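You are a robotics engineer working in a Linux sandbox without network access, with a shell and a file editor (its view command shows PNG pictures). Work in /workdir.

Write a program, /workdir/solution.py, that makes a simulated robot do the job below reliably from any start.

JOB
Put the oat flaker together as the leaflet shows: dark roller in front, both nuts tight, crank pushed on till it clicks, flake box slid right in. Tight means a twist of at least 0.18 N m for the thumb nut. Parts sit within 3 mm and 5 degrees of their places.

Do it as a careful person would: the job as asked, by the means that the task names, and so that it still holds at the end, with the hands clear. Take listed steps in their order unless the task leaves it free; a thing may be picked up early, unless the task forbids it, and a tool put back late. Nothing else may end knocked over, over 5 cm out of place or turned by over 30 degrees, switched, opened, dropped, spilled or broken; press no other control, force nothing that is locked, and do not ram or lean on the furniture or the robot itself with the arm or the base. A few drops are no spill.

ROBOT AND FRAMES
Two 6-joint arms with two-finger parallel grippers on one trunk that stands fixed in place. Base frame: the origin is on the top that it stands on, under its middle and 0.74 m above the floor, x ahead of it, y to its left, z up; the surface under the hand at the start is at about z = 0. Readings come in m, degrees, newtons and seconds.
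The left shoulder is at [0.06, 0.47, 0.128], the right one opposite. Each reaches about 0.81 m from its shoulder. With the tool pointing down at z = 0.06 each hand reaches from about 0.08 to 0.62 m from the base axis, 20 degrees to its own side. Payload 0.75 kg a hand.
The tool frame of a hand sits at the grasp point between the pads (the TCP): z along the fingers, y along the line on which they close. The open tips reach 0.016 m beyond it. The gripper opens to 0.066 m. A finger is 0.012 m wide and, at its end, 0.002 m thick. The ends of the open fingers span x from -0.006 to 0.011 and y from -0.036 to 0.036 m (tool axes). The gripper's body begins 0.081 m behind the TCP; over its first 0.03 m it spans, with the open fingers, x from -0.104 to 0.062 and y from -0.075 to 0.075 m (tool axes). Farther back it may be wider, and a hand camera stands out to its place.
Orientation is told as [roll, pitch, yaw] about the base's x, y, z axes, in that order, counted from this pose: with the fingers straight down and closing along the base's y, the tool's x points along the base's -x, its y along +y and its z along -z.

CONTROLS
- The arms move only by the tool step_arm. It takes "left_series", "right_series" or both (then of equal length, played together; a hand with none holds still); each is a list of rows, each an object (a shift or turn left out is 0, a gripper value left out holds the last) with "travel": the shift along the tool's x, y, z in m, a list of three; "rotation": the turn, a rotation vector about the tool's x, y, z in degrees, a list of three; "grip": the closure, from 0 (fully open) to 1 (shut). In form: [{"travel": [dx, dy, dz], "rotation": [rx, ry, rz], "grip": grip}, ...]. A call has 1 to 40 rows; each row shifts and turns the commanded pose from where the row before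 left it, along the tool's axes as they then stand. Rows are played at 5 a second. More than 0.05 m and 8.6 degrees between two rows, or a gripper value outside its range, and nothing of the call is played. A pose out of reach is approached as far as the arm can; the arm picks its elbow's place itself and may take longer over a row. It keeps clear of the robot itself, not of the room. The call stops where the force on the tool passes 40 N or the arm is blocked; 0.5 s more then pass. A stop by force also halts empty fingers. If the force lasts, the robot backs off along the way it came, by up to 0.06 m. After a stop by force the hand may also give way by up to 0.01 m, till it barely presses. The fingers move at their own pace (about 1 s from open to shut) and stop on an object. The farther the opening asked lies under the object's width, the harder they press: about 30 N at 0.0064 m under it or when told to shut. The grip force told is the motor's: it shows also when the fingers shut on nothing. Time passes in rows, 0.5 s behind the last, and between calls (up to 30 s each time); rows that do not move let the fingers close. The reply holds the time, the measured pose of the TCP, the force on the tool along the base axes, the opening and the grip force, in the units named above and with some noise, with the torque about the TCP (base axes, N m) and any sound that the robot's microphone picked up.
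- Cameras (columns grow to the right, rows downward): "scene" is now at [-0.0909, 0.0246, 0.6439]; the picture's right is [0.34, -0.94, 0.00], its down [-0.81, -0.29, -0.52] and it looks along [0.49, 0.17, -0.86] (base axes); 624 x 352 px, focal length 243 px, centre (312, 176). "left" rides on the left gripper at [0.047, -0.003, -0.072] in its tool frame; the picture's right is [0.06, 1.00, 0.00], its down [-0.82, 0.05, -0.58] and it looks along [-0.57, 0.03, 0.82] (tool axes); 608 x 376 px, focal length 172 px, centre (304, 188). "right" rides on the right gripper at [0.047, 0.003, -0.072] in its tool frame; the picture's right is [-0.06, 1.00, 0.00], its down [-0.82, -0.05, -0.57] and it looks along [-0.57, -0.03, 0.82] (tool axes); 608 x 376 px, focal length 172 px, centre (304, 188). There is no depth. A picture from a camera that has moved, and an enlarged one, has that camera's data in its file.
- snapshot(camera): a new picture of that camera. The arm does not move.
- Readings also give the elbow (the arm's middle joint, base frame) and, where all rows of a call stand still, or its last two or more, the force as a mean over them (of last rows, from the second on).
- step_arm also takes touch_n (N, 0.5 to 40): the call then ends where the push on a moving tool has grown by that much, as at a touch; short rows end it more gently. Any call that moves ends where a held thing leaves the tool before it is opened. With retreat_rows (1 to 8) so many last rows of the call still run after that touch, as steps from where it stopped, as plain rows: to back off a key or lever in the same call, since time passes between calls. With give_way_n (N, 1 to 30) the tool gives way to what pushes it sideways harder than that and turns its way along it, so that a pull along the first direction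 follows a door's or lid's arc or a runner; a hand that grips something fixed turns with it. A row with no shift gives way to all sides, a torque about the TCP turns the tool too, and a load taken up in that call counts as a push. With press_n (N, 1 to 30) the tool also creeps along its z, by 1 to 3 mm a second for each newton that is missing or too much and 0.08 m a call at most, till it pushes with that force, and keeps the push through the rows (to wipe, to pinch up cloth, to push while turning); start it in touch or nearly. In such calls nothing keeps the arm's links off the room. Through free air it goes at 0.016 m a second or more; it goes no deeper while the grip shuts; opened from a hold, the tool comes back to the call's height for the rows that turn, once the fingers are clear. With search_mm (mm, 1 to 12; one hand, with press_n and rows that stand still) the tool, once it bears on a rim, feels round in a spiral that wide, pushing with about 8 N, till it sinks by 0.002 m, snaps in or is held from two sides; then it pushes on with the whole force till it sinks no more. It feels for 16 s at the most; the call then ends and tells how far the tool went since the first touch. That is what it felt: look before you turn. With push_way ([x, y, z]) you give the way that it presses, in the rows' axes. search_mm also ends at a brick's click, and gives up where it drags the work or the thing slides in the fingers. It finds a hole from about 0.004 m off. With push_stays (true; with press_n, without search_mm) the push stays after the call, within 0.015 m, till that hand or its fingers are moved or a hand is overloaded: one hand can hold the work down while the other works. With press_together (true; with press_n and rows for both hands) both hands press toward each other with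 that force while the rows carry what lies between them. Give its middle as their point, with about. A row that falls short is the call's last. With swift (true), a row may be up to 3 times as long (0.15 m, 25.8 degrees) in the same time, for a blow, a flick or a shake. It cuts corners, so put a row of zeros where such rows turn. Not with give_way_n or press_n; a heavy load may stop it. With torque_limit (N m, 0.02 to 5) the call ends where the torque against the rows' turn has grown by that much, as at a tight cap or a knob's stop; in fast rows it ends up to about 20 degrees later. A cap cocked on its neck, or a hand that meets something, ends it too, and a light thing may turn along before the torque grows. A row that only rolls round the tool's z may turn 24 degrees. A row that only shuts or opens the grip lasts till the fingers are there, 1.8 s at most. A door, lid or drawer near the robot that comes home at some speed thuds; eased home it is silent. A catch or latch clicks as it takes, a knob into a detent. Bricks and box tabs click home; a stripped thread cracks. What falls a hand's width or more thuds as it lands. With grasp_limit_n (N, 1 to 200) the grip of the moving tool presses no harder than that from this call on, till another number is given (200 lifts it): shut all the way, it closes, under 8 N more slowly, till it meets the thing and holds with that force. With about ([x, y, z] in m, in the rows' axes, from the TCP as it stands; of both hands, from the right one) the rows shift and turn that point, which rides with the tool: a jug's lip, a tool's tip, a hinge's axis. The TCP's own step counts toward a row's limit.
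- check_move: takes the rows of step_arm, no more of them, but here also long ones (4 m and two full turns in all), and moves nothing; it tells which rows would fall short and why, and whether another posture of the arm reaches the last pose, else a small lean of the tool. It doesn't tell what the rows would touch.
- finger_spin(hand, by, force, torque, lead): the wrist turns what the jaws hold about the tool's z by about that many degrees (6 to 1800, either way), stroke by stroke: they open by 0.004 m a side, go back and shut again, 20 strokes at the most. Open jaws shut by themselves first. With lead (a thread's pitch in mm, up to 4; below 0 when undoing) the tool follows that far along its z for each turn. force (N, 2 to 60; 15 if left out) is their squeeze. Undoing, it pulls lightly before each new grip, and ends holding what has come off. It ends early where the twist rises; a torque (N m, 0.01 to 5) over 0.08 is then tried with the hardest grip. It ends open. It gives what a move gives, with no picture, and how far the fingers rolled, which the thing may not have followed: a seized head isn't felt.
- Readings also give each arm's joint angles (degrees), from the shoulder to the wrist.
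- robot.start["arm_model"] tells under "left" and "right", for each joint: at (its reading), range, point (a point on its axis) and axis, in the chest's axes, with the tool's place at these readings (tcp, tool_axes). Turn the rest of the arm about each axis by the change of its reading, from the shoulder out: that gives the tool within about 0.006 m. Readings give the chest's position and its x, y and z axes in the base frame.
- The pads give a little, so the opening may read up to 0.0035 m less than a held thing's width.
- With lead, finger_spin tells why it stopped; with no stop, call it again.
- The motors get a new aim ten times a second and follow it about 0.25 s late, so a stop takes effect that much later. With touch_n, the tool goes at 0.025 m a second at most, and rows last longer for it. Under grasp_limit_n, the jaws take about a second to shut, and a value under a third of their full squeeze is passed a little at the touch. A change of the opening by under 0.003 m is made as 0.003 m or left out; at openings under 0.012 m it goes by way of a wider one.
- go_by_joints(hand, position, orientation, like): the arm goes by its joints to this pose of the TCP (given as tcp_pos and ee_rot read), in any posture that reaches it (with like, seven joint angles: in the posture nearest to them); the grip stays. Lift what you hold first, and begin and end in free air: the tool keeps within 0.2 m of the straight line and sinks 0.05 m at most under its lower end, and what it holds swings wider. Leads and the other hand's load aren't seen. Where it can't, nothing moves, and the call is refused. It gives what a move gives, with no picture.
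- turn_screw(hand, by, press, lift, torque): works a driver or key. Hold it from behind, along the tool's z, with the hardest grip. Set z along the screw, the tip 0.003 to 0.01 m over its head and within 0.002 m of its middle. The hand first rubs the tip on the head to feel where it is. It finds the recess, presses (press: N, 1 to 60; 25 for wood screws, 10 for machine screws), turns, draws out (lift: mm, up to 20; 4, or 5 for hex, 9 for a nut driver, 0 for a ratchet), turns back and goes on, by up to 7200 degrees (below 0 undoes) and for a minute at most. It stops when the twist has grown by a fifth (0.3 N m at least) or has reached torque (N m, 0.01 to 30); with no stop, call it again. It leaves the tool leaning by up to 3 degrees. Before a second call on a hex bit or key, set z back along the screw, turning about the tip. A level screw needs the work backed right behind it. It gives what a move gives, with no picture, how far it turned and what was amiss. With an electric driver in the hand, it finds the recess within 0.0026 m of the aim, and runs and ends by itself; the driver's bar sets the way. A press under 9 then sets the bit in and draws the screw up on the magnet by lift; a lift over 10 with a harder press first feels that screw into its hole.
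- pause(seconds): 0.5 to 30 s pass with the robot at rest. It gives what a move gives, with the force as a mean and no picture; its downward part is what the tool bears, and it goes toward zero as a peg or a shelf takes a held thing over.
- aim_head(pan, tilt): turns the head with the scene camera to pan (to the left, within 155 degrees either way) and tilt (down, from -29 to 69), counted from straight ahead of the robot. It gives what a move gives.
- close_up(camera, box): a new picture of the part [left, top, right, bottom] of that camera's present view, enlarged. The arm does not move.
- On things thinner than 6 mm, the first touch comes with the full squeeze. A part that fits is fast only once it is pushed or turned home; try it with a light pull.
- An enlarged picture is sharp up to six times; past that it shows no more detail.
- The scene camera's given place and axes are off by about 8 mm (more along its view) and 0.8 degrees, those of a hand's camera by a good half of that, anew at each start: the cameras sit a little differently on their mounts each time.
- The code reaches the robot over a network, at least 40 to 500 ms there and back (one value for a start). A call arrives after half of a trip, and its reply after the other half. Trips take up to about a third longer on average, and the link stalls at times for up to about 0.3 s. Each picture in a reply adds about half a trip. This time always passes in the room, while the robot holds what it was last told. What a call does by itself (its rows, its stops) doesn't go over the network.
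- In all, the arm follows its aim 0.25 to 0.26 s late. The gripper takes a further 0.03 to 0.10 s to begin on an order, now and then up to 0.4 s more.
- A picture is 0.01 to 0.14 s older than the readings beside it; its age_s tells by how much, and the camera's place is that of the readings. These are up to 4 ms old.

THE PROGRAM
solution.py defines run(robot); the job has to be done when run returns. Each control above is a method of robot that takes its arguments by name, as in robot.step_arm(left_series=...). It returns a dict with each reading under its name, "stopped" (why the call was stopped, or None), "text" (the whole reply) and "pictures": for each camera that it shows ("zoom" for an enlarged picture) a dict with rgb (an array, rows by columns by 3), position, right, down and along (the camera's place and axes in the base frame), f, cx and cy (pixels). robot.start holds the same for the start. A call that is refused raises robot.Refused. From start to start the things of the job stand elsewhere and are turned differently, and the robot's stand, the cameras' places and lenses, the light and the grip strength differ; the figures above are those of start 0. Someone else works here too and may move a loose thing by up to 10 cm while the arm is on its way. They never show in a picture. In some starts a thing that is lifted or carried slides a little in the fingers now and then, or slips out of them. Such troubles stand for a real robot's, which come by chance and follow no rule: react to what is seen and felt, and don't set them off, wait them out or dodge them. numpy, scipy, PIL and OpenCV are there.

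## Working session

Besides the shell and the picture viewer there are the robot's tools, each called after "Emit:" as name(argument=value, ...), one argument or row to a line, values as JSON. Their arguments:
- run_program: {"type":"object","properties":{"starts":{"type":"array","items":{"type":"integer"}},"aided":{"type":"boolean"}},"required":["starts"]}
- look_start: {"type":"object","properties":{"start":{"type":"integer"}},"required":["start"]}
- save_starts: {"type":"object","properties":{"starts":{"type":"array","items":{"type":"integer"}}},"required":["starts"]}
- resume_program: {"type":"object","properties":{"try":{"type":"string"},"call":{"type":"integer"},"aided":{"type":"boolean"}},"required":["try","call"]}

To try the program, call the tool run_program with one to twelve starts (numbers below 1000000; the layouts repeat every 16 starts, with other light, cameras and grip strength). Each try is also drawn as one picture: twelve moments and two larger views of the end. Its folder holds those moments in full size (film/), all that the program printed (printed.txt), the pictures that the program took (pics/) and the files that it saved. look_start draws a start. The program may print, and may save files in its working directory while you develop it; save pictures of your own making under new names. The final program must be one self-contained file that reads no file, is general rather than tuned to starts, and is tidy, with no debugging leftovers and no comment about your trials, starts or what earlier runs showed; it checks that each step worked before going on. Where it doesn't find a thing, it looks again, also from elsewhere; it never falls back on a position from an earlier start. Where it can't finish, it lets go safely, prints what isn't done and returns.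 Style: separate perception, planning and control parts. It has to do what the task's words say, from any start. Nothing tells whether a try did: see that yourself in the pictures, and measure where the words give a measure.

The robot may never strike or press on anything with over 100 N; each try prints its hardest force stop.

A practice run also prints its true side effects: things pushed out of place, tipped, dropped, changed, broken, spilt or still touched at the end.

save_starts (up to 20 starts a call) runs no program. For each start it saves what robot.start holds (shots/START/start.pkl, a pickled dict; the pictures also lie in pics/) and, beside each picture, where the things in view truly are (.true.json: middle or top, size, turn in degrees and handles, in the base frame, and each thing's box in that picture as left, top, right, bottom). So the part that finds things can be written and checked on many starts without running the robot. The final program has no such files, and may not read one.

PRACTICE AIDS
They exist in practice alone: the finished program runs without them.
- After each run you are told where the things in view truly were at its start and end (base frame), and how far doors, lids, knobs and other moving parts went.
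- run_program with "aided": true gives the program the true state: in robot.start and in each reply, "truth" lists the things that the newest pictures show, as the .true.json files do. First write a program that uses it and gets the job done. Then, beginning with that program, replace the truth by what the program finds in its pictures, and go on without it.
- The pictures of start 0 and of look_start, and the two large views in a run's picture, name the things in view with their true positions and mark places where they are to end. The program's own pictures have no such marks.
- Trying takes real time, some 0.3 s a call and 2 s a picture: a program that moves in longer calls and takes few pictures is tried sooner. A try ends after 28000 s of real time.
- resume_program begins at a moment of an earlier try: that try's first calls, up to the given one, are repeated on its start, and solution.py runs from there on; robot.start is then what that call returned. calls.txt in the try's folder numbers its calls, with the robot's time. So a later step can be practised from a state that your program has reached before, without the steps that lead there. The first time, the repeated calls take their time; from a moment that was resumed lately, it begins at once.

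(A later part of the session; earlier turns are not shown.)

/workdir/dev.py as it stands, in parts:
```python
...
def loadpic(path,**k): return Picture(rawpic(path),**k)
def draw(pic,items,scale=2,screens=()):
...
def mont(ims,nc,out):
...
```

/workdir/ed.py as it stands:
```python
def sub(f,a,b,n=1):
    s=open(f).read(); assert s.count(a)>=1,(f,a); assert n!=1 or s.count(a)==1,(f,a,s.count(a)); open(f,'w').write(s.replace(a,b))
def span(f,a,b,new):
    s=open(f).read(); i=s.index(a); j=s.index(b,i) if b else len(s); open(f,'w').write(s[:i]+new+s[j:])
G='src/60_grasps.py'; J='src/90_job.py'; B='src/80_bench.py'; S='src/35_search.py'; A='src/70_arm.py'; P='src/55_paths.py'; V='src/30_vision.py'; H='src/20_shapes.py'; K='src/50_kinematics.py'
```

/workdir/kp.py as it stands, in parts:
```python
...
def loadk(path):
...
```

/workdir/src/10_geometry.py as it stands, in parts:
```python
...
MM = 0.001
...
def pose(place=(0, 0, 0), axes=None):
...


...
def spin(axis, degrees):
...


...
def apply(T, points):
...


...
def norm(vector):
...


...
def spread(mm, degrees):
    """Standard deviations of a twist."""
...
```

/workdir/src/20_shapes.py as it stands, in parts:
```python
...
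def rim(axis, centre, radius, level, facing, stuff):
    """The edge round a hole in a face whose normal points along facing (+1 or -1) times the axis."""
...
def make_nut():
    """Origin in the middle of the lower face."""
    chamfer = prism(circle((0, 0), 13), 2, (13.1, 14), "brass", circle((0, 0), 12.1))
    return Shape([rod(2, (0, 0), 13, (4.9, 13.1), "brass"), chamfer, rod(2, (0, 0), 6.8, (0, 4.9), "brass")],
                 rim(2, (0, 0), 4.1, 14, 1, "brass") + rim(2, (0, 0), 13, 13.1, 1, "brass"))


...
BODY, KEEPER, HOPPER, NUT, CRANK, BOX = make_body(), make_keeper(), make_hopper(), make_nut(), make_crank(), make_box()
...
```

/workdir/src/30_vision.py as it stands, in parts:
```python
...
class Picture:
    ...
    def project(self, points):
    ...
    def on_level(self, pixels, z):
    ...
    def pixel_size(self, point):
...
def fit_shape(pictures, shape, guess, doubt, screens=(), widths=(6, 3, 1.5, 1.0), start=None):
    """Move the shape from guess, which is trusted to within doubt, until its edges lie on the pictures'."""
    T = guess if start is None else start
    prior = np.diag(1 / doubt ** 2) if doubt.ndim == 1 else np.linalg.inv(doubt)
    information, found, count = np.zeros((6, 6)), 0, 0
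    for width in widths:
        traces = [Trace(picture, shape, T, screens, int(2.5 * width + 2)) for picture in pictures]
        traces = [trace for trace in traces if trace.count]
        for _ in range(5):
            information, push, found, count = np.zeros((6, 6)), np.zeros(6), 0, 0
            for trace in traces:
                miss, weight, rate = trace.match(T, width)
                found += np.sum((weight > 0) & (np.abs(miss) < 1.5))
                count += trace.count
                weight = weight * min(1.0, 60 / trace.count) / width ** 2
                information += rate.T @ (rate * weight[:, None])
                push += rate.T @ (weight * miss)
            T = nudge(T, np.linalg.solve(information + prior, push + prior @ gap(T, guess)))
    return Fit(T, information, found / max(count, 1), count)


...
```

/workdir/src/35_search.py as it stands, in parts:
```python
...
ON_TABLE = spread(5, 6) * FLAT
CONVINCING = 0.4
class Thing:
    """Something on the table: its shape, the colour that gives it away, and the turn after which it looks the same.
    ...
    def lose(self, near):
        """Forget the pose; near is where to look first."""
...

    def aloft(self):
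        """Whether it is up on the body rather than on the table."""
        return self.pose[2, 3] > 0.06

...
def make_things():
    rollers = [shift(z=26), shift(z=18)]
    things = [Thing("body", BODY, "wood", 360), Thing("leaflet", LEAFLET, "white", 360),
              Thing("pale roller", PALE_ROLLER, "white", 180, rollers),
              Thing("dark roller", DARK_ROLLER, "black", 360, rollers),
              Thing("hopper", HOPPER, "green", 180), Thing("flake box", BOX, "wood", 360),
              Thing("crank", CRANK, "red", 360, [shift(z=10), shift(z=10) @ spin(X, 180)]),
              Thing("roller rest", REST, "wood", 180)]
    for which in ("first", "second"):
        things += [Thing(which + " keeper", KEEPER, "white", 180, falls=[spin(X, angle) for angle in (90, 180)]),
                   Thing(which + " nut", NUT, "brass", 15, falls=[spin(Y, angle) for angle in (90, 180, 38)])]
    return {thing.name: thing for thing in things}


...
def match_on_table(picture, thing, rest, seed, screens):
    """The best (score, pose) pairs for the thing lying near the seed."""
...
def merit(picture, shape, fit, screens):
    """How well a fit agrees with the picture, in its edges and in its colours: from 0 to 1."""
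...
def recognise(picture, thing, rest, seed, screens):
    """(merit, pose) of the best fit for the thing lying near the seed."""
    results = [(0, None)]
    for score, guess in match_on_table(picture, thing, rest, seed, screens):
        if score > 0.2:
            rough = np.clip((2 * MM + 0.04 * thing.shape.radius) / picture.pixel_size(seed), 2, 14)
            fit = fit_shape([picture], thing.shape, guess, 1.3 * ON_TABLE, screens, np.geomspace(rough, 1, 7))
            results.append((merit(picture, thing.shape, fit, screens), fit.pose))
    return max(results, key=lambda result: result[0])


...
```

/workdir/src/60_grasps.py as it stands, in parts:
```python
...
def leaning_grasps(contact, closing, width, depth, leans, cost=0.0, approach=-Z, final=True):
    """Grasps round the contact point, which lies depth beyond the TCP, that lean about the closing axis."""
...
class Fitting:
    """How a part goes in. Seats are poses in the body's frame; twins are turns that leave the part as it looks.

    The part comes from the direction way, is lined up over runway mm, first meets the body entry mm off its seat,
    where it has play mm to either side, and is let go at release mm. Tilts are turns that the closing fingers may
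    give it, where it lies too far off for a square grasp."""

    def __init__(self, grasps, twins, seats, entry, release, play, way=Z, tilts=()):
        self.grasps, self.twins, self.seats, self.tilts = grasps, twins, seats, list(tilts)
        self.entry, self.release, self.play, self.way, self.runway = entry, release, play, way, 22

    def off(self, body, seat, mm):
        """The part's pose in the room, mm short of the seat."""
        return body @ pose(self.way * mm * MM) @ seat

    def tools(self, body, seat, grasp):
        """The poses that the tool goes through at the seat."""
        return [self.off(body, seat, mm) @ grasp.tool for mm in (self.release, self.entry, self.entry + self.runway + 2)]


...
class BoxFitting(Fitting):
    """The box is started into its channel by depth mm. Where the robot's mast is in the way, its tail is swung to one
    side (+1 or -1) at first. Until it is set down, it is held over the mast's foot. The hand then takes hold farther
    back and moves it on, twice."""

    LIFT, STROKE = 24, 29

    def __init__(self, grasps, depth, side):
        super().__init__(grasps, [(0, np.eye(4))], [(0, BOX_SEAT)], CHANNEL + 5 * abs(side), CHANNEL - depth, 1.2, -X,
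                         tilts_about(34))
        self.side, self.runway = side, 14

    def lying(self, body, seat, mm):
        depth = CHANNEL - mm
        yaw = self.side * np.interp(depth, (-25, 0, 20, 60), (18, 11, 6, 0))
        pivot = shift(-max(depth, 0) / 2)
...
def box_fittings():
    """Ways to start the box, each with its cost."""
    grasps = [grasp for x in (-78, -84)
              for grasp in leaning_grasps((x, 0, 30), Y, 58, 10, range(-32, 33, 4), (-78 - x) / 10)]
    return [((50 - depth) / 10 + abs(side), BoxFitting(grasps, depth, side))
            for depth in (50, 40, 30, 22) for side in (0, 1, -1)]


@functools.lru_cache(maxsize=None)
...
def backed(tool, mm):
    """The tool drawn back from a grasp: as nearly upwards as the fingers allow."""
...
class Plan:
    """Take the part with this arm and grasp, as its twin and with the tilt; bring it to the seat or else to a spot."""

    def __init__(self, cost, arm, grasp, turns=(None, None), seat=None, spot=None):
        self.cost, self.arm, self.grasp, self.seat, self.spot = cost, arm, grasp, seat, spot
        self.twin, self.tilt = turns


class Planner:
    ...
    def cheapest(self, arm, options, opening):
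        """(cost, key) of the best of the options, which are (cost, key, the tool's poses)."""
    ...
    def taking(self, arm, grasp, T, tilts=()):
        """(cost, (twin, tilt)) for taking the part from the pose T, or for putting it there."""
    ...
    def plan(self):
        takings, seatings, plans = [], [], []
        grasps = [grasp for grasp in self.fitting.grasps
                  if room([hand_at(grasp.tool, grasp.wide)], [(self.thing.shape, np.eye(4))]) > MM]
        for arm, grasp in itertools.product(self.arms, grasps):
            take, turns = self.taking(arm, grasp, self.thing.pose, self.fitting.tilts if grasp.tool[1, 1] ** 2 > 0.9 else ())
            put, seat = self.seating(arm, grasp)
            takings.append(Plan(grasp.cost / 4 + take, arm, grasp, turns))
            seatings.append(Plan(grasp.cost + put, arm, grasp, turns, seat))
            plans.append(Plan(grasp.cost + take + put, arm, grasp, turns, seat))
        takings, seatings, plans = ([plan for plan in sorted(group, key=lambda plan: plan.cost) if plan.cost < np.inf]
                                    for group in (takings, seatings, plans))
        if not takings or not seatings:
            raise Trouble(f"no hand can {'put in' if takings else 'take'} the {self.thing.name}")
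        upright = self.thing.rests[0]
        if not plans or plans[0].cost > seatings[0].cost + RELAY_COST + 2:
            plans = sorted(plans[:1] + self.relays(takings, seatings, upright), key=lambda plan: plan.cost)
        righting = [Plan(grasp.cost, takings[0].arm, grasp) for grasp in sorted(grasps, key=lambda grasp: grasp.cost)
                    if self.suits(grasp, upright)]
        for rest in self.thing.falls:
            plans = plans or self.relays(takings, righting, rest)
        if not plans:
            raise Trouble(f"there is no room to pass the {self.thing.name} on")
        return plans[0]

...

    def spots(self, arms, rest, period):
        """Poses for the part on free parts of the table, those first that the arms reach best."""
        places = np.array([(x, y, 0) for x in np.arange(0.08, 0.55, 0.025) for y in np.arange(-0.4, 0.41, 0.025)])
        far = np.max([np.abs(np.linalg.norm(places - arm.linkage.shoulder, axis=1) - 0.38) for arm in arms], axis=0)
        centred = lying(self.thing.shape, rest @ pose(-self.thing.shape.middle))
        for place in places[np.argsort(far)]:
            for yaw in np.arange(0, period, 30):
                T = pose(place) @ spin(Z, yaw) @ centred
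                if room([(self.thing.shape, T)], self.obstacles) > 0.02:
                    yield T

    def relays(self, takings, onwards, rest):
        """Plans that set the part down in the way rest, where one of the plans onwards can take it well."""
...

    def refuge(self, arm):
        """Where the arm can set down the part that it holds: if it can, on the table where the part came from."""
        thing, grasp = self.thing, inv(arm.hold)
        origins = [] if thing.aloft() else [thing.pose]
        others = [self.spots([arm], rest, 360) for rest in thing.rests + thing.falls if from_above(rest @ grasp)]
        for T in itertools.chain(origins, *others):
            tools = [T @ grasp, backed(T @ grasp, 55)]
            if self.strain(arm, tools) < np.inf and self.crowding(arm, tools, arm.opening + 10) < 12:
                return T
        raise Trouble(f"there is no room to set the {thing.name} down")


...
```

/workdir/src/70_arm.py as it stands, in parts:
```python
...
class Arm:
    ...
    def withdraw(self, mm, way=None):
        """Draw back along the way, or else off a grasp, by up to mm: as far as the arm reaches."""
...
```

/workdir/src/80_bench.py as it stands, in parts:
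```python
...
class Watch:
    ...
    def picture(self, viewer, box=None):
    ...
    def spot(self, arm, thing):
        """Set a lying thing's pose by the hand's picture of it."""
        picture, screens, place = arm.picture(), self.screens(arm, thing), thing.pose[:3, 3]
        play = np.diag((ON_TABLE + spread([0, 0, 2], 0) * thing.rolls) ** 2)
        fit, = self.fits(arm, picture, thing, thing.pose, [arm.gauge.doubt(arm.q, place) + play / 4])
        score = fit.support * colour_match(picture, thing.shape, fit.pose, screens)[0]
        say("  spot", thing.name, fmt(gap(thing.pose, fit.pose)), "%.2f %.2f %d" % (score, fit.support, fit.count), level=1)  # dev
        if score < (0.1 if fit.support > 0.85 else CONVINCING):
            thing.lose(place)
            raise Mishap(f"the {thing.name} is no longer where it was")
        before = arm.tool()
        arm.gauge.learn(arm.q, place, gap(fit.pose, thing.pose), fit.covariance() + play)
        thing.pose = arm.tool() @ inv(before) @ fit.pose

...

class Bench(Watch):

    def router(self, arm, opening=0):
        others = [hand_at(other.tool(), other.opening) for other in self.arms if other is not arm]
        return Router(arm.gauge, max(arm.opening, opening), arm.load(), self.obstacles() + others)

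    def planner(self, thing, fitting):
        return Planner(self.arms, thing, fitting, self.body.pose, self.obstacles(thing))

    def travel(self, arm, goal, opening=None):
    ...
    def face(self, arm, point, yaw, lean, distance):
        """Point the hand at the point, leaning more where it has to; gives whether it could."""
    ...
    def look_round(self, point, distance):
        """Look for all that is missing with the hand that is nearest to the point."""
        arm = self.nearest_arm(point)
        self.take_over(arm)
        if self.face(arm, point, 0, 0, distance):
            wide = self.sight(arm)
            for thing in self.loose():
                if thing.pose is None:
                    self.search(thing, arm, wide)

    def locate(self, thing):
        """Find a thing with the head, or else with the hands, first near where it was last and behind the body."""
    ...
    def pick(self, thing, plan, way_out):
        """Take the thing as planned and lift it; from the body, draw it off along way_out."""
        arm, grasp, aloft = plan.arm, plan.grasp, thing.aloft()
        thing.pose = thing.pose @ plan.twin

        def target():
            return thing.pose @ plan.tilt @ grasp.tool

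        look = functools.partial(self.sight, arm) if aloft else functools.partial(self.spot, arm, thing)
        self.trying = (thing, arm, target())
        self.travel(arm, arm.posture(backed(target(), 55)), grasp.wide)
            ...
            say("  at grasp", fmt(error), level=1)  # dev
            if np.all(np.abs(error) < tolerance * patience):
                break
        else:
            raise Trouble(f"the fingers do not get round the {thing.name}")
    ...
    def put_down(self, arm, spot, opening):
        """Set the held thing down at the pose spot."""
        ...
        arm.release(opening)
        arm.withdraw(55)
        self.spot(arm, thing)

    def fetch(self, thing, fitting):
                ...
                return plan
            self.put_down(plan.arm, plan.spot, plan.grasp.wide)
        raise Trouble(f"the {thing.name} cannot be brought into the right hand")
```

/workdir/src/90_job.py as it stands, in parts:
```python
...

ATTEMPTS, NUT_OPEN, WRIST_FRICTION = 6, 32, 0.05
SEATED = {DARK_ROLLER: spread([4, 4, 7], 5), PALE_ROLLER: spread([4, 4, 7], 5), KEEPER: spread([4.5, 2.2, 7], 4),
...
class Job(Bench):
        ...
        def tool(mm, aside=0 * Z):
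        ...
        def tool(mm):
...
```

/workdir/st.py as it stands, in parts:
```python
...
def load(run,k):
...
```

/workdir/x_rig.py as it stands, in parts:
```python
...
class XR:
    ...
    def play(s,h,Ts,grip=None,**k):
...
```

View /workdir/tmp/m.jpg

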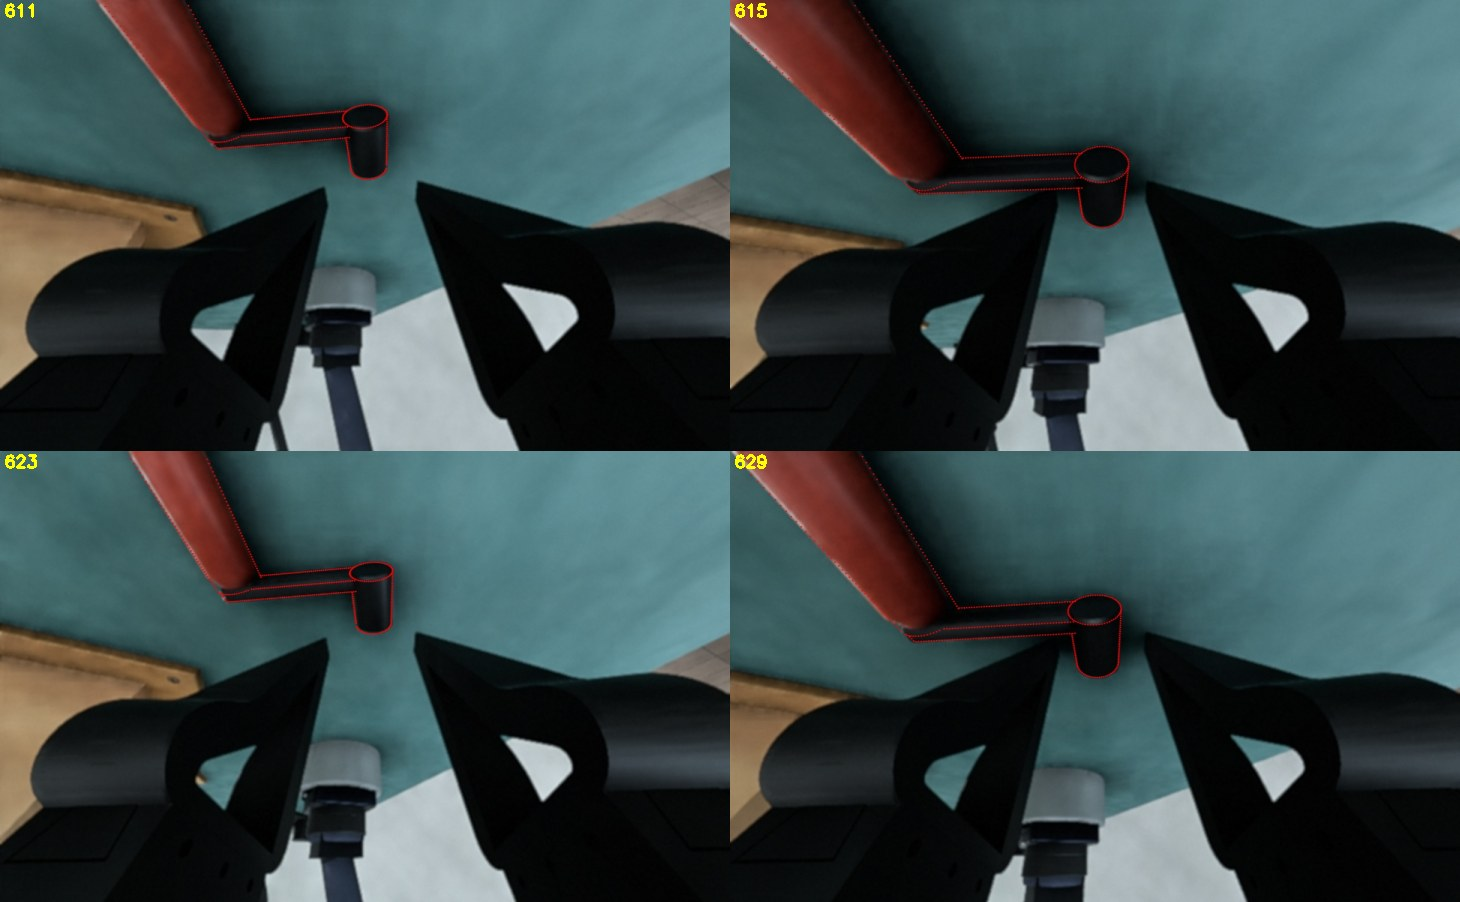

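```bash
cd /workdir && cat kp.py && sed -n '1,94p' src/20_shapes.py | grep -n -A14 "^def rim\|^def opening" | head -50 && python - <<'E'
from ed import *
# perception
sub(S,'''    def aloft(self):''','''    def play(self):
        """How far it may lie off the pose in which it is first seen; once fallen, it may lie on the edge of something."""
        return ON_TABLE + spread([0, 0, 2.5], [2.5, 2.5, 0]) * bool(self.clues and self.falls)

    def aloft(self):''')
sub(S,'''guess, 1.3 * ON_TABLE, screens''','''guess, 1.3 * thing.play(), screens''')
sub(S,'''              Thing("hopper", HOPPER, "green", 180), Thing("flake box", BOX, "wood", 360),
''','''              Thing("hopper", HOPPER, "green", 180),
              Thing("flake box", BOX, "wood", 360, falls=[spin(X, angle) for angle in (90, -90, 180)]),
''')
sub(B,'''np.diag((ON_TABLE + spread([0, 0, 2], 0) * thing.rolls) ** 2)''','''np.diag((thing.play() + spread([0, 0, 2], 0) * thing.rolls) ** 2)''')
sub(B,'''        if score < (0.1 if fit.support > 0.85 else CONVINCING):''','''        if fit.support < 0.75 and score < CONVINCING:''')
# planning
sub(G,'''    give it, where it lies too far off for a square grasp."""

    def __init__(self, grasps, twins, seats, entry, release, play, way=Z, tilts=()):
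''','''    give it, where it lies too far off for a square grasp. Brinks are poses on an edge, from which a part that has
    fallen over drops onto a better face."""

    brinks = ()

    def __init__(self, grasps, twins, seats, entry, release, play, way=Z, tilts=()):
''')
sub(G,'''    LIFT, STROKE = 24, 29
''','''    LIFT, STROKE = 24, 29
    brinks = [lying(BOX, spin(X, angle)) for angle in (36, -36, 118)]
''')
sub(G,'''range(-32, 33, 4), (-78 - x) / 10)]
''','''range(-32, 33, 4), (-78 - x) / 10)]
    for x, (y, z, closing, width, approach) in itertools.product((-80, -48, -112), (
            (0, 30, Y, 58, -Z), (0, 13, Y, 58, Z), (16, 21.7, Z, 43.5, -Y), (-16, 21.7, Z, 43.5, Y))):
        grasps += leaning_grasps((x, y, z), closing, width, 10, range(-45, 46, 15), 4 + abs(x + 80) / 8, approach, False)
''')
sub(G,'''            take, turns = self.taking(arm, grasp, self.thing.pose, self.fitting.tilts if grasp.tool[1, 1] ** 2 > 0.9 else ())
''','''            yielding = grasp.tool[1, 1] ** 2 > 0.9 and grasp.tool[2, 2] < 0
            take, turns = self.taking(arm, grasp, self.thing.pose, self.fitting.tilts * bool(yielding))
''')
sub(G,'''            plans = plans or self.relays(takings, righting, rest)
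''','''            plans = plans or self.relays(takings, righting, rest)
        for brink in self.fitting.brinks:
            plans = plans or self.tippings(takings, brink)
''')
sub(G,'''    def refuge(self, arm):''','''    def tippings(self, takings, brink):
        """Plans that let the part go in the pose brink, in the open."""
        takings = [plan for plan in takings if (brink @ plan.grasp.tool)[2, 2] < -0.3][:12]
        found, best = [], np.inf
        for tried, T in enumerate(self.spots([takings[0].arm], brink, 360, 0.045) if takings else ()):
            for plan in takings:
                tools = [backed(T @ plan.grasp.tool, mm) for mm in (0, 30, 55)]
                cost = plan.cost + self.cheapest(plan.arm, [(0, None, tools)], plan.grasp.wide)[0]
                if cost < best:
                    best, found = cost, [Plan(cost, plan.arm, plan.grasp, (plan.twin, plan.tilt), spot=T, tips=True)]
            if best < takings[0].cost + 0.5 + tried / 15 or tried > 400:
                break
        return found

    def refuge(self, arm):''')
sub(G,'''    def spots(self, arms, rest, period):''','''    def spots(self, arms, rest, period, margin=0.02):''')
sub(G,'''self.obstacles) > 0.02:''','''self.obstacles) > margin:''')
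sub(G,'''    """Take the part with this arm and grasp, as its twin and with the tilt; bring it to the seat or else to a spot."""

    def __init__(self, cost, arm, grasp, turns=(None, None), seat=None, spot=None):
        self.cost, self.arm, self.grasp, self.seat, self.spot = cost, arm, grasp, seat, spot
''','''    """Take the part with this arm and grasp, as its twin and with the tilt; bring it to the seat or else to a spot,
    where it either stays or tips over."""

    def __init__(self, cost, arm, grasp, turns=(None, None), seat=None, spot=None, tips=False):
        self.cost, self.arm, self.grasp, self.seat, self.spot, self.tips = cost, arm, grasp, seat, spot, tips
''')
# control
sub(B,'''        arm.withdraw(55)
        self.spot(arm, thing)
''','''        arm.withdraw(55)
''')
sub(B,'''        if thing.pose is None:
            self.locate(thing)
        for _ in range(4):
            plan''','''        for _ in range(5):
            if thing.pose is None:
                self.locate(thing)
            plan''')
sub(B,'''            self.put_down(plan.arm, plan.spot, plan.grasp.wide)
''','''            self.put_down(plan.arm, plan.spot, plan.grasp.wide)
            if plan.tips:
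                thing.lose(apply(plan.spot, thing.shape.middle))
            else:
                self.spot(plan.arm, thing)
''')
sub(B,'''        thing.pose = thing.pose @ plan.twin

        def target():
            return thing.pose @ plan.tilt @ grasp.tool
''','''        thing.pose, higher = thing.pose @ plan.twin, 0 * Z

        def target():
            return pose(higher) @ thing.pose @ plan.tilt @ grasp.tool
''')
sub(B,'''            if np.all(np.abs(error) < tolerance * patience):
                break
''','''            if arm.wrench[2] > BEARING:
                higher += 2 * MM * Z
            elif np.all(np.abs(error) < tolerance * patience):
                break
''')
sub(B,'''class Bench(Watch):
''','''BEARING = 12


class Bench(Watch):
''')
sub(J,'ATTEMPTS, NUT_OPEN, WRIST_FRICTION = 6,','ATTEMPTS, NUT_OPEN, WRIST_FRICTION = 8,')
E
cat > q15.py <<'E'
from st import *
from kp import loadk
import re
job=load('050_start63',8); th=job.things['flake box']; th.clues=[0*Z]
for k in (620,710,600,602):
    r=loadk('050_start63',k); pic,items,screens=r[:3]
    seed=apply(items[0][1],th.mark)
    out=[recognise(pic,th,rest,seed,screens) for rest in th.rests+th.falls]
    print(k,[('%.2f'%s, None if T is None else np.round(np.r_[T[:3,3]/MM,T[2,:3]],2).tolist()) for s,T in out])
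E
python q15.py
```

```text
from dev import *
def loadk(path):
    d=pickle.load(open(path,'rb')); pic=Picture(d,d['camera'],d['tint'])
    sh=lambda n: globals()[n] if isinstance(n,str) else None
    items=[(sh(n),T) for n,T in d['items']]
    scr=[(sh(n) or make_hand(n,np.linalg.norm(T[:3,3]-d['camera'][:3,3])>0.1),T,m) for n,T,m in d['screens']]
    return pic,items,scr
if __name__=='__main__':
  import time
  for f in sys.argv[1:]:
    pic,items,scr=loadk(f); sh,T=items[0]; t0=time.time()
    n=[k for k,v in globals().items() if v is sh][0]
    print(f[-10:],n,'%.2f %.2f'%colour_match(pic,sh,T,scr),'%.2fs'%(time.time()-t0),'off: %.2f %.2f'%colour_match(pic,sh,shift(40,30,0)@T,scr))
67:def rim(axis, centre, radius, level, facing, stuff):
68-    """The edge round a hole in a face whose normal points along facing (+1 or -1) times the axis."""
69-    ring = at_level(circle(centre, radius, 24), axis, level) * MM
70-    inward = unit(ring.mean(0) - ring)
71-    return [(ring[i - 1], ring[i], np.eye(3)[axis] * facing, inward[i], stuff) for i in range(len(ring))]
72-
73-
74:def opening(x, y, level, stuff):
75-    """The edge round an oblong opening in a top face."""
76-    ring = at_level(oblong(x, y), 2, level) * MM
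77-    return [(ring[i - 1], ring[i], Z, unit(ring.mean(0) - (ring[i - 1] + ring[i]) / 2), stuff) for i in range(4)]
78-
79-
80-def thinned(points, spacing):
81-    return points[np.unique(np.round(points / spacing), axis=0, return_index=True)[1]]
82-
83-
84-class Shape:
85-    """Pieces, and points along those of their edges that can show in a picture."""
86-
87-    def __init__(self, pieces, rims=(), spacing=1.0):
88-        self.pieces = piecesTraceback (most recent call last):
  File "/workdir/q15.py", line 6, in <module>
    r=loadk('050_start63',k); pic,items,screens=r[:3]
TypeError: loadk() takes 1 positional argument but 2 were given
```

```bash
cd /workdir && cat > q15.py <<'E'
from st import *
from kp import loadk
job=load('050_start63',8); th=job.things['flake box']; th.clues=[0*Z]
for k in (620,710,600,602):
    pic,items,screens=loadk(glob.glob('runs/050_start63/k%03d*.pkl'%k)[0])
    seed=apply(items[0][1],th.mark)
    out=[recognise(pic,th,rest,seed,screens) for rest in th.rests+th.falls]
    print(k,[('%.2f'%s, None if T is None else np.round(np.r_[T[:3,3]/MM,T[2,:3]],2).tolist()) for s,T in out])
th=job.things['first nut']; th.clues=[0*Z]
for run,ks in (('050_start52',(203,206,209,268,271,287,307,182,185,246,249,221,224)),):
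  for k in ks:
    pic,items,screens=loadk(glob.glob('runs/%s/k%03d*.pkl'%(run,k))[0])
    seed=apply(items[0][1],th.mark)
    out=[recognise(pic,th,rest,seed,screens) for rest in th.rests+th.falls]
    print(k,'true z %.0f'%items[0][1][2,2],np.round([s for s,T in out],2),[None if T is None else round(T[2,3]/MM) for s,T in out])
E
python q15.py
```

```text
620 [('0.35', [156.25, 111.8, 1.39, 0.06, -0.01, 1.0]), ('0.54', [41.65, 52.49, 27.0, -0.09, 1.0, -0.03]), ('0.54', [28.77, 94.15, 26.0, -0.09, -1.0, 0.02]), ('0.59', [149.32, 106.78, 34.84, 0.07, -0.01, -1.0])]
710 [('0.34', [162.07, 108.06, 1.26, 0.06, -0.02, 1.0]), ('0.54', [172.01, 138.11, 38.25, 0.08, 1.0, 0.02]), ('0.55', [29.04, 94.22, 26.07, -0.08, -1.0, 0.02]), ('0.60', [148.01, 106.25, 34.41, 0.07, 0.0, -1.0])]
600 [('0.74', [294.96, 539.39, 1.91, 0.0, -0.0, 1.0]), ('0.42', [271.41, 525.51, 32.26, -0.06, 1.0, -0.0]), ('0.50', [315.54, 534.0, 37.51, -0.02, -1.0, -0.01]), ('0.79', [294.85, 539.49, 44.78, -0.0, 0.0, -1.0])]
602 [('0.70', [294.83, 539.42, 0.8, 0.0, -0.0, 1.0]), ('0.55', [276.15, 521.03, 32.03, 0.02, 0.99, 0.12]), ('0.50', [316.11, 528.85, 34.48, 0.02, -1.0, -0.01]), ('0.78', [294.7, 539.46, 43.88, 0.0, 0.0, -1.0])]
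203 true z -1 [0.79 0.28 0.72 0.53] [-3, 11, 13, -1]
206 true z -1 [0.81 0.27 0.69 0.46] [-3, 10, 13, -2]
209 true z -1 [0.75 0.26 0.7  0.47] [-3, 11, 14, -3]
268 true z -1 [0.7  0.44 0.73 0.41] [-4, 11, 14, -1]
271 true z -1 [0.58 0.34 0.64 0.37] [-3, 14, 14, -2]
287 true z -1 [0.71 0.42 0.75 0.41] [-4, 10, 14, -1]
307 true z -1 [0.75 0.49 0.77 0.42] [-4, 8, 14, 1]
182 true z 1 [0.81 0.32 0.65 0.58] [2, 11, 18, 1]
185 true z 1 [0.81 0.35 0.55 0.57] [1, 12, 15, 0]
246 true z 1 [0.79 0.19 0.59 0.55] [2, 9, 19, 1]
249 true z 1 [0.77 0.22 0.51 0.41] [1, 12, 16, 1]
221 true z 0 [0.32 0.75 0.23 0.57] [3, 14, 14, 5]
224 true z 0 [0.2  0.7  0.24 0.3 ] [-5, 14, 10, 2]
```

```bash
cd /workdir && ls runs/050_start63/pics | grep png | awk -F_ '$1>=740' | tr '\n' ' ' | cut -c1-1800; echo; sed -n '609,640p' runs/050_start63/calls.txt | awk '{printf "%s:%s ",$1,$4}'; echo; cat runs/050_start63/pics/$(ls runs/050_start63/pics | grep zoom.json | tail -1)
```

```text
741_right.png 742_zoom.png 743_zoom.png 744_zoom.png 747_left.png 750_right.png 751_zoom.png 752_zoom.png 753_scene.png 755_scene.png 756_zoom.png 757_zoom.png 758_zoom.png 759_zoom.png 760_zoom.png 762_left.png 766_scene.png 768_scene.png 769_zoom.png 770_zoom.png 771_zoom.png 772_zoom.png 773_zoom.png 775_left.png 779_scene.png 781_scene.png 782_zoom.png 783_zoom.png 784_zoom.png 785_zoom.png 787_left.png 789_left.png 

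609:step_arm 610:step_arm 611:snapshot 612:step_arm 613:snapshot 614:close_up 615:close_up 616:close_up 617:close_up 618:close_up 619:step_arm 620:snapshot 621:step_arm 622:step_arm 623:step_arm 624:snapshot 625:step_arm 626:snapshot 627:close_up 628:close_up 629:close_up 630:close_up 631:close_up 632:step_arm 633:snapshot 634:close_up 635:close_up 636:step_arm 637:snapshot 638:close_up 639:close_up 640:step_arm 
{"position": [-0.0855, -0.0001, 0.6452], "right": [-0.0014, -1.0, 0.0], "down": [-0.8474, 0.0012, -0.531], "along": [0.531, -0.0008, -0.8474], "f": 1417.0, "cx": -411.0, "cy": 691.0, "age_s": 0.038}
```

```bash
cd /workdir && cat > q16.py <<'E'
from st import *
from kp import loadk
def rec(picture, thing, rest, seed, screens, play):
    res=[]
    for score, guess in match_on_table(picture, thing, rest, seed, screens):
        if score > 0.2:
            rough = np.clip((2 * MM + 0.04 * thing.shape.radius) / picture.pixel_size(seed), 2, 14)
            fit = fit_shape([picture], thing.shape, guess, 1.3*play, screens, np.geomspace(rough, 1, 7))
            res.append((merit(picture, thing.shape, fit, screens), fit))
    return max(res,key=lambda r:r[0],default=(0,None))
def line(k,out):
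    print(k,' | '.join('-' if f is None else 'm%.2f s%.2f n%d e%.0f z%.0f'%(m,f.support,f.count,f.count*(f.support-.4)*m/max(f.support,.01),(apply(f.pose,f.shape.corners)[:,2].min())/MM) for m,f in out))
if __name__=='__main__':
    job=load('050_start63',8); th=job.things['flake box']; th.clues=[0*Z]; ims=[]
    for a in job.arms: a.q=a.parking.copy()
    wide=loadpic('runs/050_start63/pics/781_scene.png')
    cases=[]
    for k in (782,783,784,785):
        pic=loadpic('runs/050_start63/pics/%d_zoom.png'%k,tint=wide.tint); pic.camera=job.head_fix@pic.camera
        seed=pic.on_level(np.array([pic.width/2,pic.height/2]),.022)
        if norm(seed[:2]-[.094,.096])<.06: cases.append((k,pic,seed,job.screens(None,th)))
    for k in (620,600,602):
        pic,items,screens=loadk(glob.glob('runs/050_start63/k%03d*.pkl'%k)[0]); cases.append((k,pic,apply(items[0][1],th.mark),screens))
    for k,pic,seed,screens in cases:
        out=[rec(pic,th,rest,seed,screens,th.play()) for rest in th.rests+th.falls]
        for m,f in out:
            if f: f.shape=BOX
        line(k,out)
        if k>=620:
            for m,f in out[1:]:
                im=draw(pic,[(BOX,f.pose)] if f else [],2,screens); c=(pic.project(seed)*2).astype(int); ims.append(im[max(c[1]-330,0):c[1]+330,max(c[0]-220,0):c[0]+220])
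    mont(ims,3,'tmp/m.jpg')
E
python q16.py
```

```text
784 m0.44 s0.72 n469 e91 z-15 | m0.59 s0.86 n367 e115 z4 | m0.50 s0.80 n238 e60 z4 | m0.34 s0.61 n257 e31 z-17
620 m0.35 s0.57 n567 e58 z-8 | m0.54 s0.98 n265 e86 z-3 | m0.54 s0.98 n265 e85 z-3 | m0.59 s0.84 n273 e85 z-19
600 m0.74 s0.89 n569 e231 z1 | m0.42 s0.73 n281 e53 z3 | m0.50 s0.82 n279 e72 z8 | m0.79 s0.97 n309 e144 z1
602 m0.70 s0.85 n567 e212 z0 | m0.55 s0.85 n258 e74 z1 | m0.50 s0.79 n258 e65 z2 | m0.78 s0.97 n307 e142 z0
```

View /workdir/tmp/m.jpg

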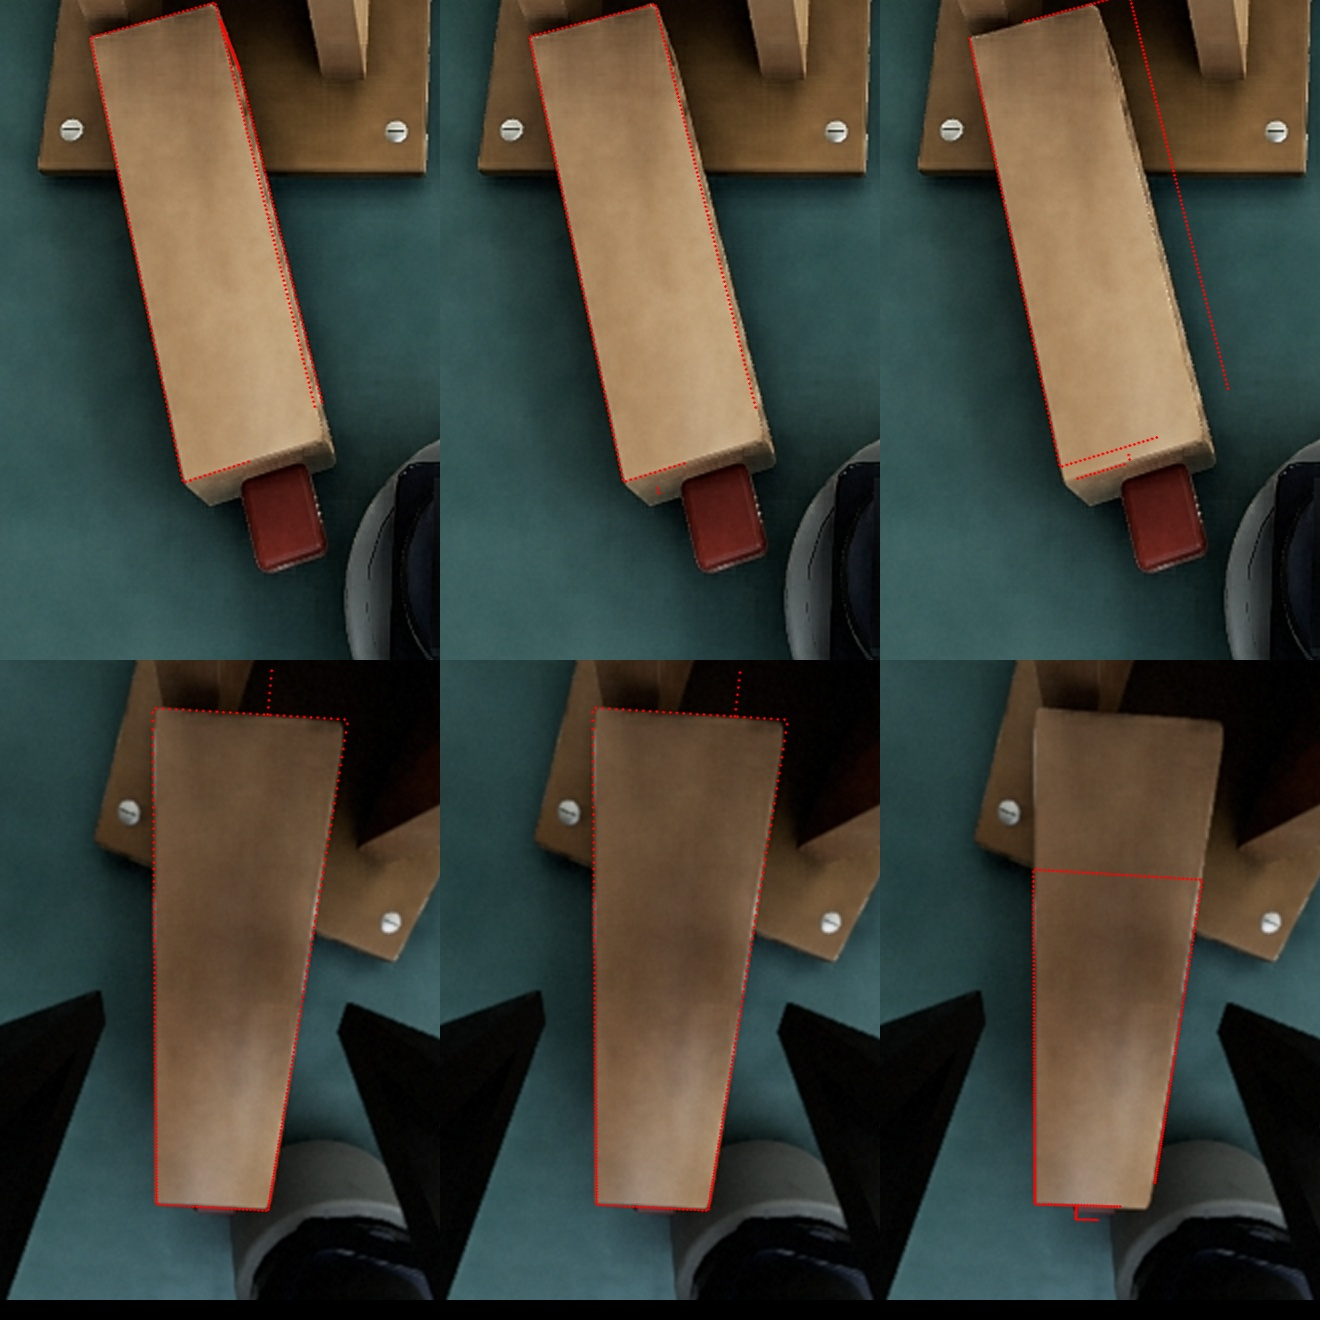

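```bash
cd /workdir && python - <<'E'
from ed import *
sub(H,'''                 rim(2, (0, 0), 4.1, 14, 1, "brass") + rim(2, (0, 0), 13, 13.1, 1, "brass"))''','''                 [edge for radius, z, facing in ((4.1, 14, 1), (13, 13.1, 1), (4.1, 0, -1))
                  for edge in rim(2, (0, 0), radius, z, facing, "brass")])''')
E
cat > q17.py <<'E'
from q16 import *
job=load('050_start52',5); th=job.things['first nut']; th.clues=[0*Z]; ims=[]
for run,ks in (('050_start52',(203,206,209,268,271,287,307,182,185,246,249,221,224)),('049_start58',(251,254,257,269,272))):
  for k in ks:
    fs=glob.glob('runs/%s/k%03d*.pkl'%(run,k))
    if not fs: continue
    pic,items,screens=loadk(fs[0])
    if items[0][0] is not NUT: continue
    seed=apply(items[0][1],th.mark)
    out=[rec(pic,th,rest,seed,screens,ON_TABLE) for rest in th.rests+th.falls]
    for m,f in out:
        if f: f.shape=NUT
    line('%d z%2.0f'%(k,items[0][1][2,2]),out)
    if k in (203,268,182):
        for i in (0,2):
            im=draw(pic,[(NUT,out[i][1].pose)],2,screens); c=(pic.project(seed)*2).astype(int); ims.append(im[max(c[1]-300,0):c[1]+300,max(c[0]-260,0):c[0]+260])
mont([ims[i] for i in (0,2,4,1,3,5)],3,'tmp/m.jpg')
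E
python q17.py
```

```text
203 z-1 m0.75 s0.85 n178 e71 z-3 | m0.28 s0.56 n160 e13 z-0 | m0.79 s0.89 n152 e66 z-1 | m0.52 s0.62 n217 e39 z-1
206 z-1 m0.77 s0.87 n178 e74 z-3 | m0.30 s0.61 n165 e17 z-0 | m0.74 s0.84 n152 e59 z-1 | m0.49 s0.59 n210 e33 z-1
209 z-1 m0.57 s0.67 n184 e42 z-2 | m0.28 s0.54 n170 e12 z-0 | m0.73 s0.85 n162 e63 z-0 | m0.47 s0.60 n208 e33 z-1
268 z-1 m0.63 s0.72 n200 e57 z-3 | m0.48 s0.68 n138 e27 z0 | m0.62 s0.71 n173 e47 z-0 | m0.41 s0.58 n188 e24 z0
271 z-1 m0.52 s0.75 n201 e49 z-3 | m0.31 s0.54 n186 e15 z-1 | m0.60 s0.79 n173 e51 z-0 | m0.42 s0.65 n196 e31 z-1
287 z-1 m0.60 s0.70 n200 e52 z-2 | m0.43 s0.62 n175 e26 z-0 | m0.66 s0.77 n168 e53 z-0 | m0.39 s0.54 n205 e21 z-1
307 z-1 m0.65 s0.75 n197 e60 z-2 | m0.48 s0.60 n153 e24 z0 | m0.65 s0.75 n178 e54 z-0 | m0.42 s0.56 n176 e21 z0
182 z 1 m0.81 s0.93 n209 e96 z1 | m0.31 s0.58 n180 e18 z-0 | m0.56 s0.70 n179 e43 z2 | m0.43 s0.52 n215 e21 z-1
185 z 1 m0.80 s0.95 n212 e98 z1 | m0.31 s0.54 n180 e15 z-1 | m0.48 s0.61 n179 e30 z1 | m0.51 s0.64 n215 e41 z-0
246 z 1 m0.79 s0.91 n209 e92 z1 | m0.20 s0.35 n206 e-6 z1 | m0.40 s0.50 n179 e15 z2 | m0.36 s0.45 n209 e9 z0
249 z 1 m0.79 s0.94 n212 e97 z1 | m0.19 s0.34 n184 e-7 z-0 | m0.46 s0.58 n178 e26 z-1 | m0.41 s0.49 n206 e16 z-2
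221 z 0 m0.23 s0.62 n200 e16 z0 | m0.73 s0.82 n217 e82 z1 | m0.25 s0.56 n173 e12 z0 | m0.60 s0.71 n187 e49 z1
224 z 0 m0.23 s0.51 n212 e10 z-0 | m0.70 s0.91 n188 e74 z1 | m0.21 s0.47 n178 e6 z-1 | m0.31 s0.60 n204 e22 z-1
251 z-1 m0.81 s0.90 n160 e72 z-3 | m0.18 s0.41 n114 e1 z0 | m0.77 s0.87 n152 e63 z-1 | m0.44 s0.50 n218 e20 z-1
254 z-1 m0.77 s0.87 n160 e67 z-3 | m0.14 s0.33 n115 e-3 z-1 | m0.76 s0.86 n152 e61 z-1 | m0.41 s0.50 n212 e17 z-1
257 z-1 m0.50 s0.59 n166 e27 z-1 | m0.18 s0.37 n141 e-2 z-0 | m0.72 s0.84 n152 e57 z-1 | m0.39 s0.48 n206 e14 z-1
272 z-0 m0.37 s0.61 n198 e25 z0 | m0.66 s0.71 n180 e52 z-1 | m0.28 s0.57 n172 e14 z0 | m0.47 s0.53 n215 e25 z0
```

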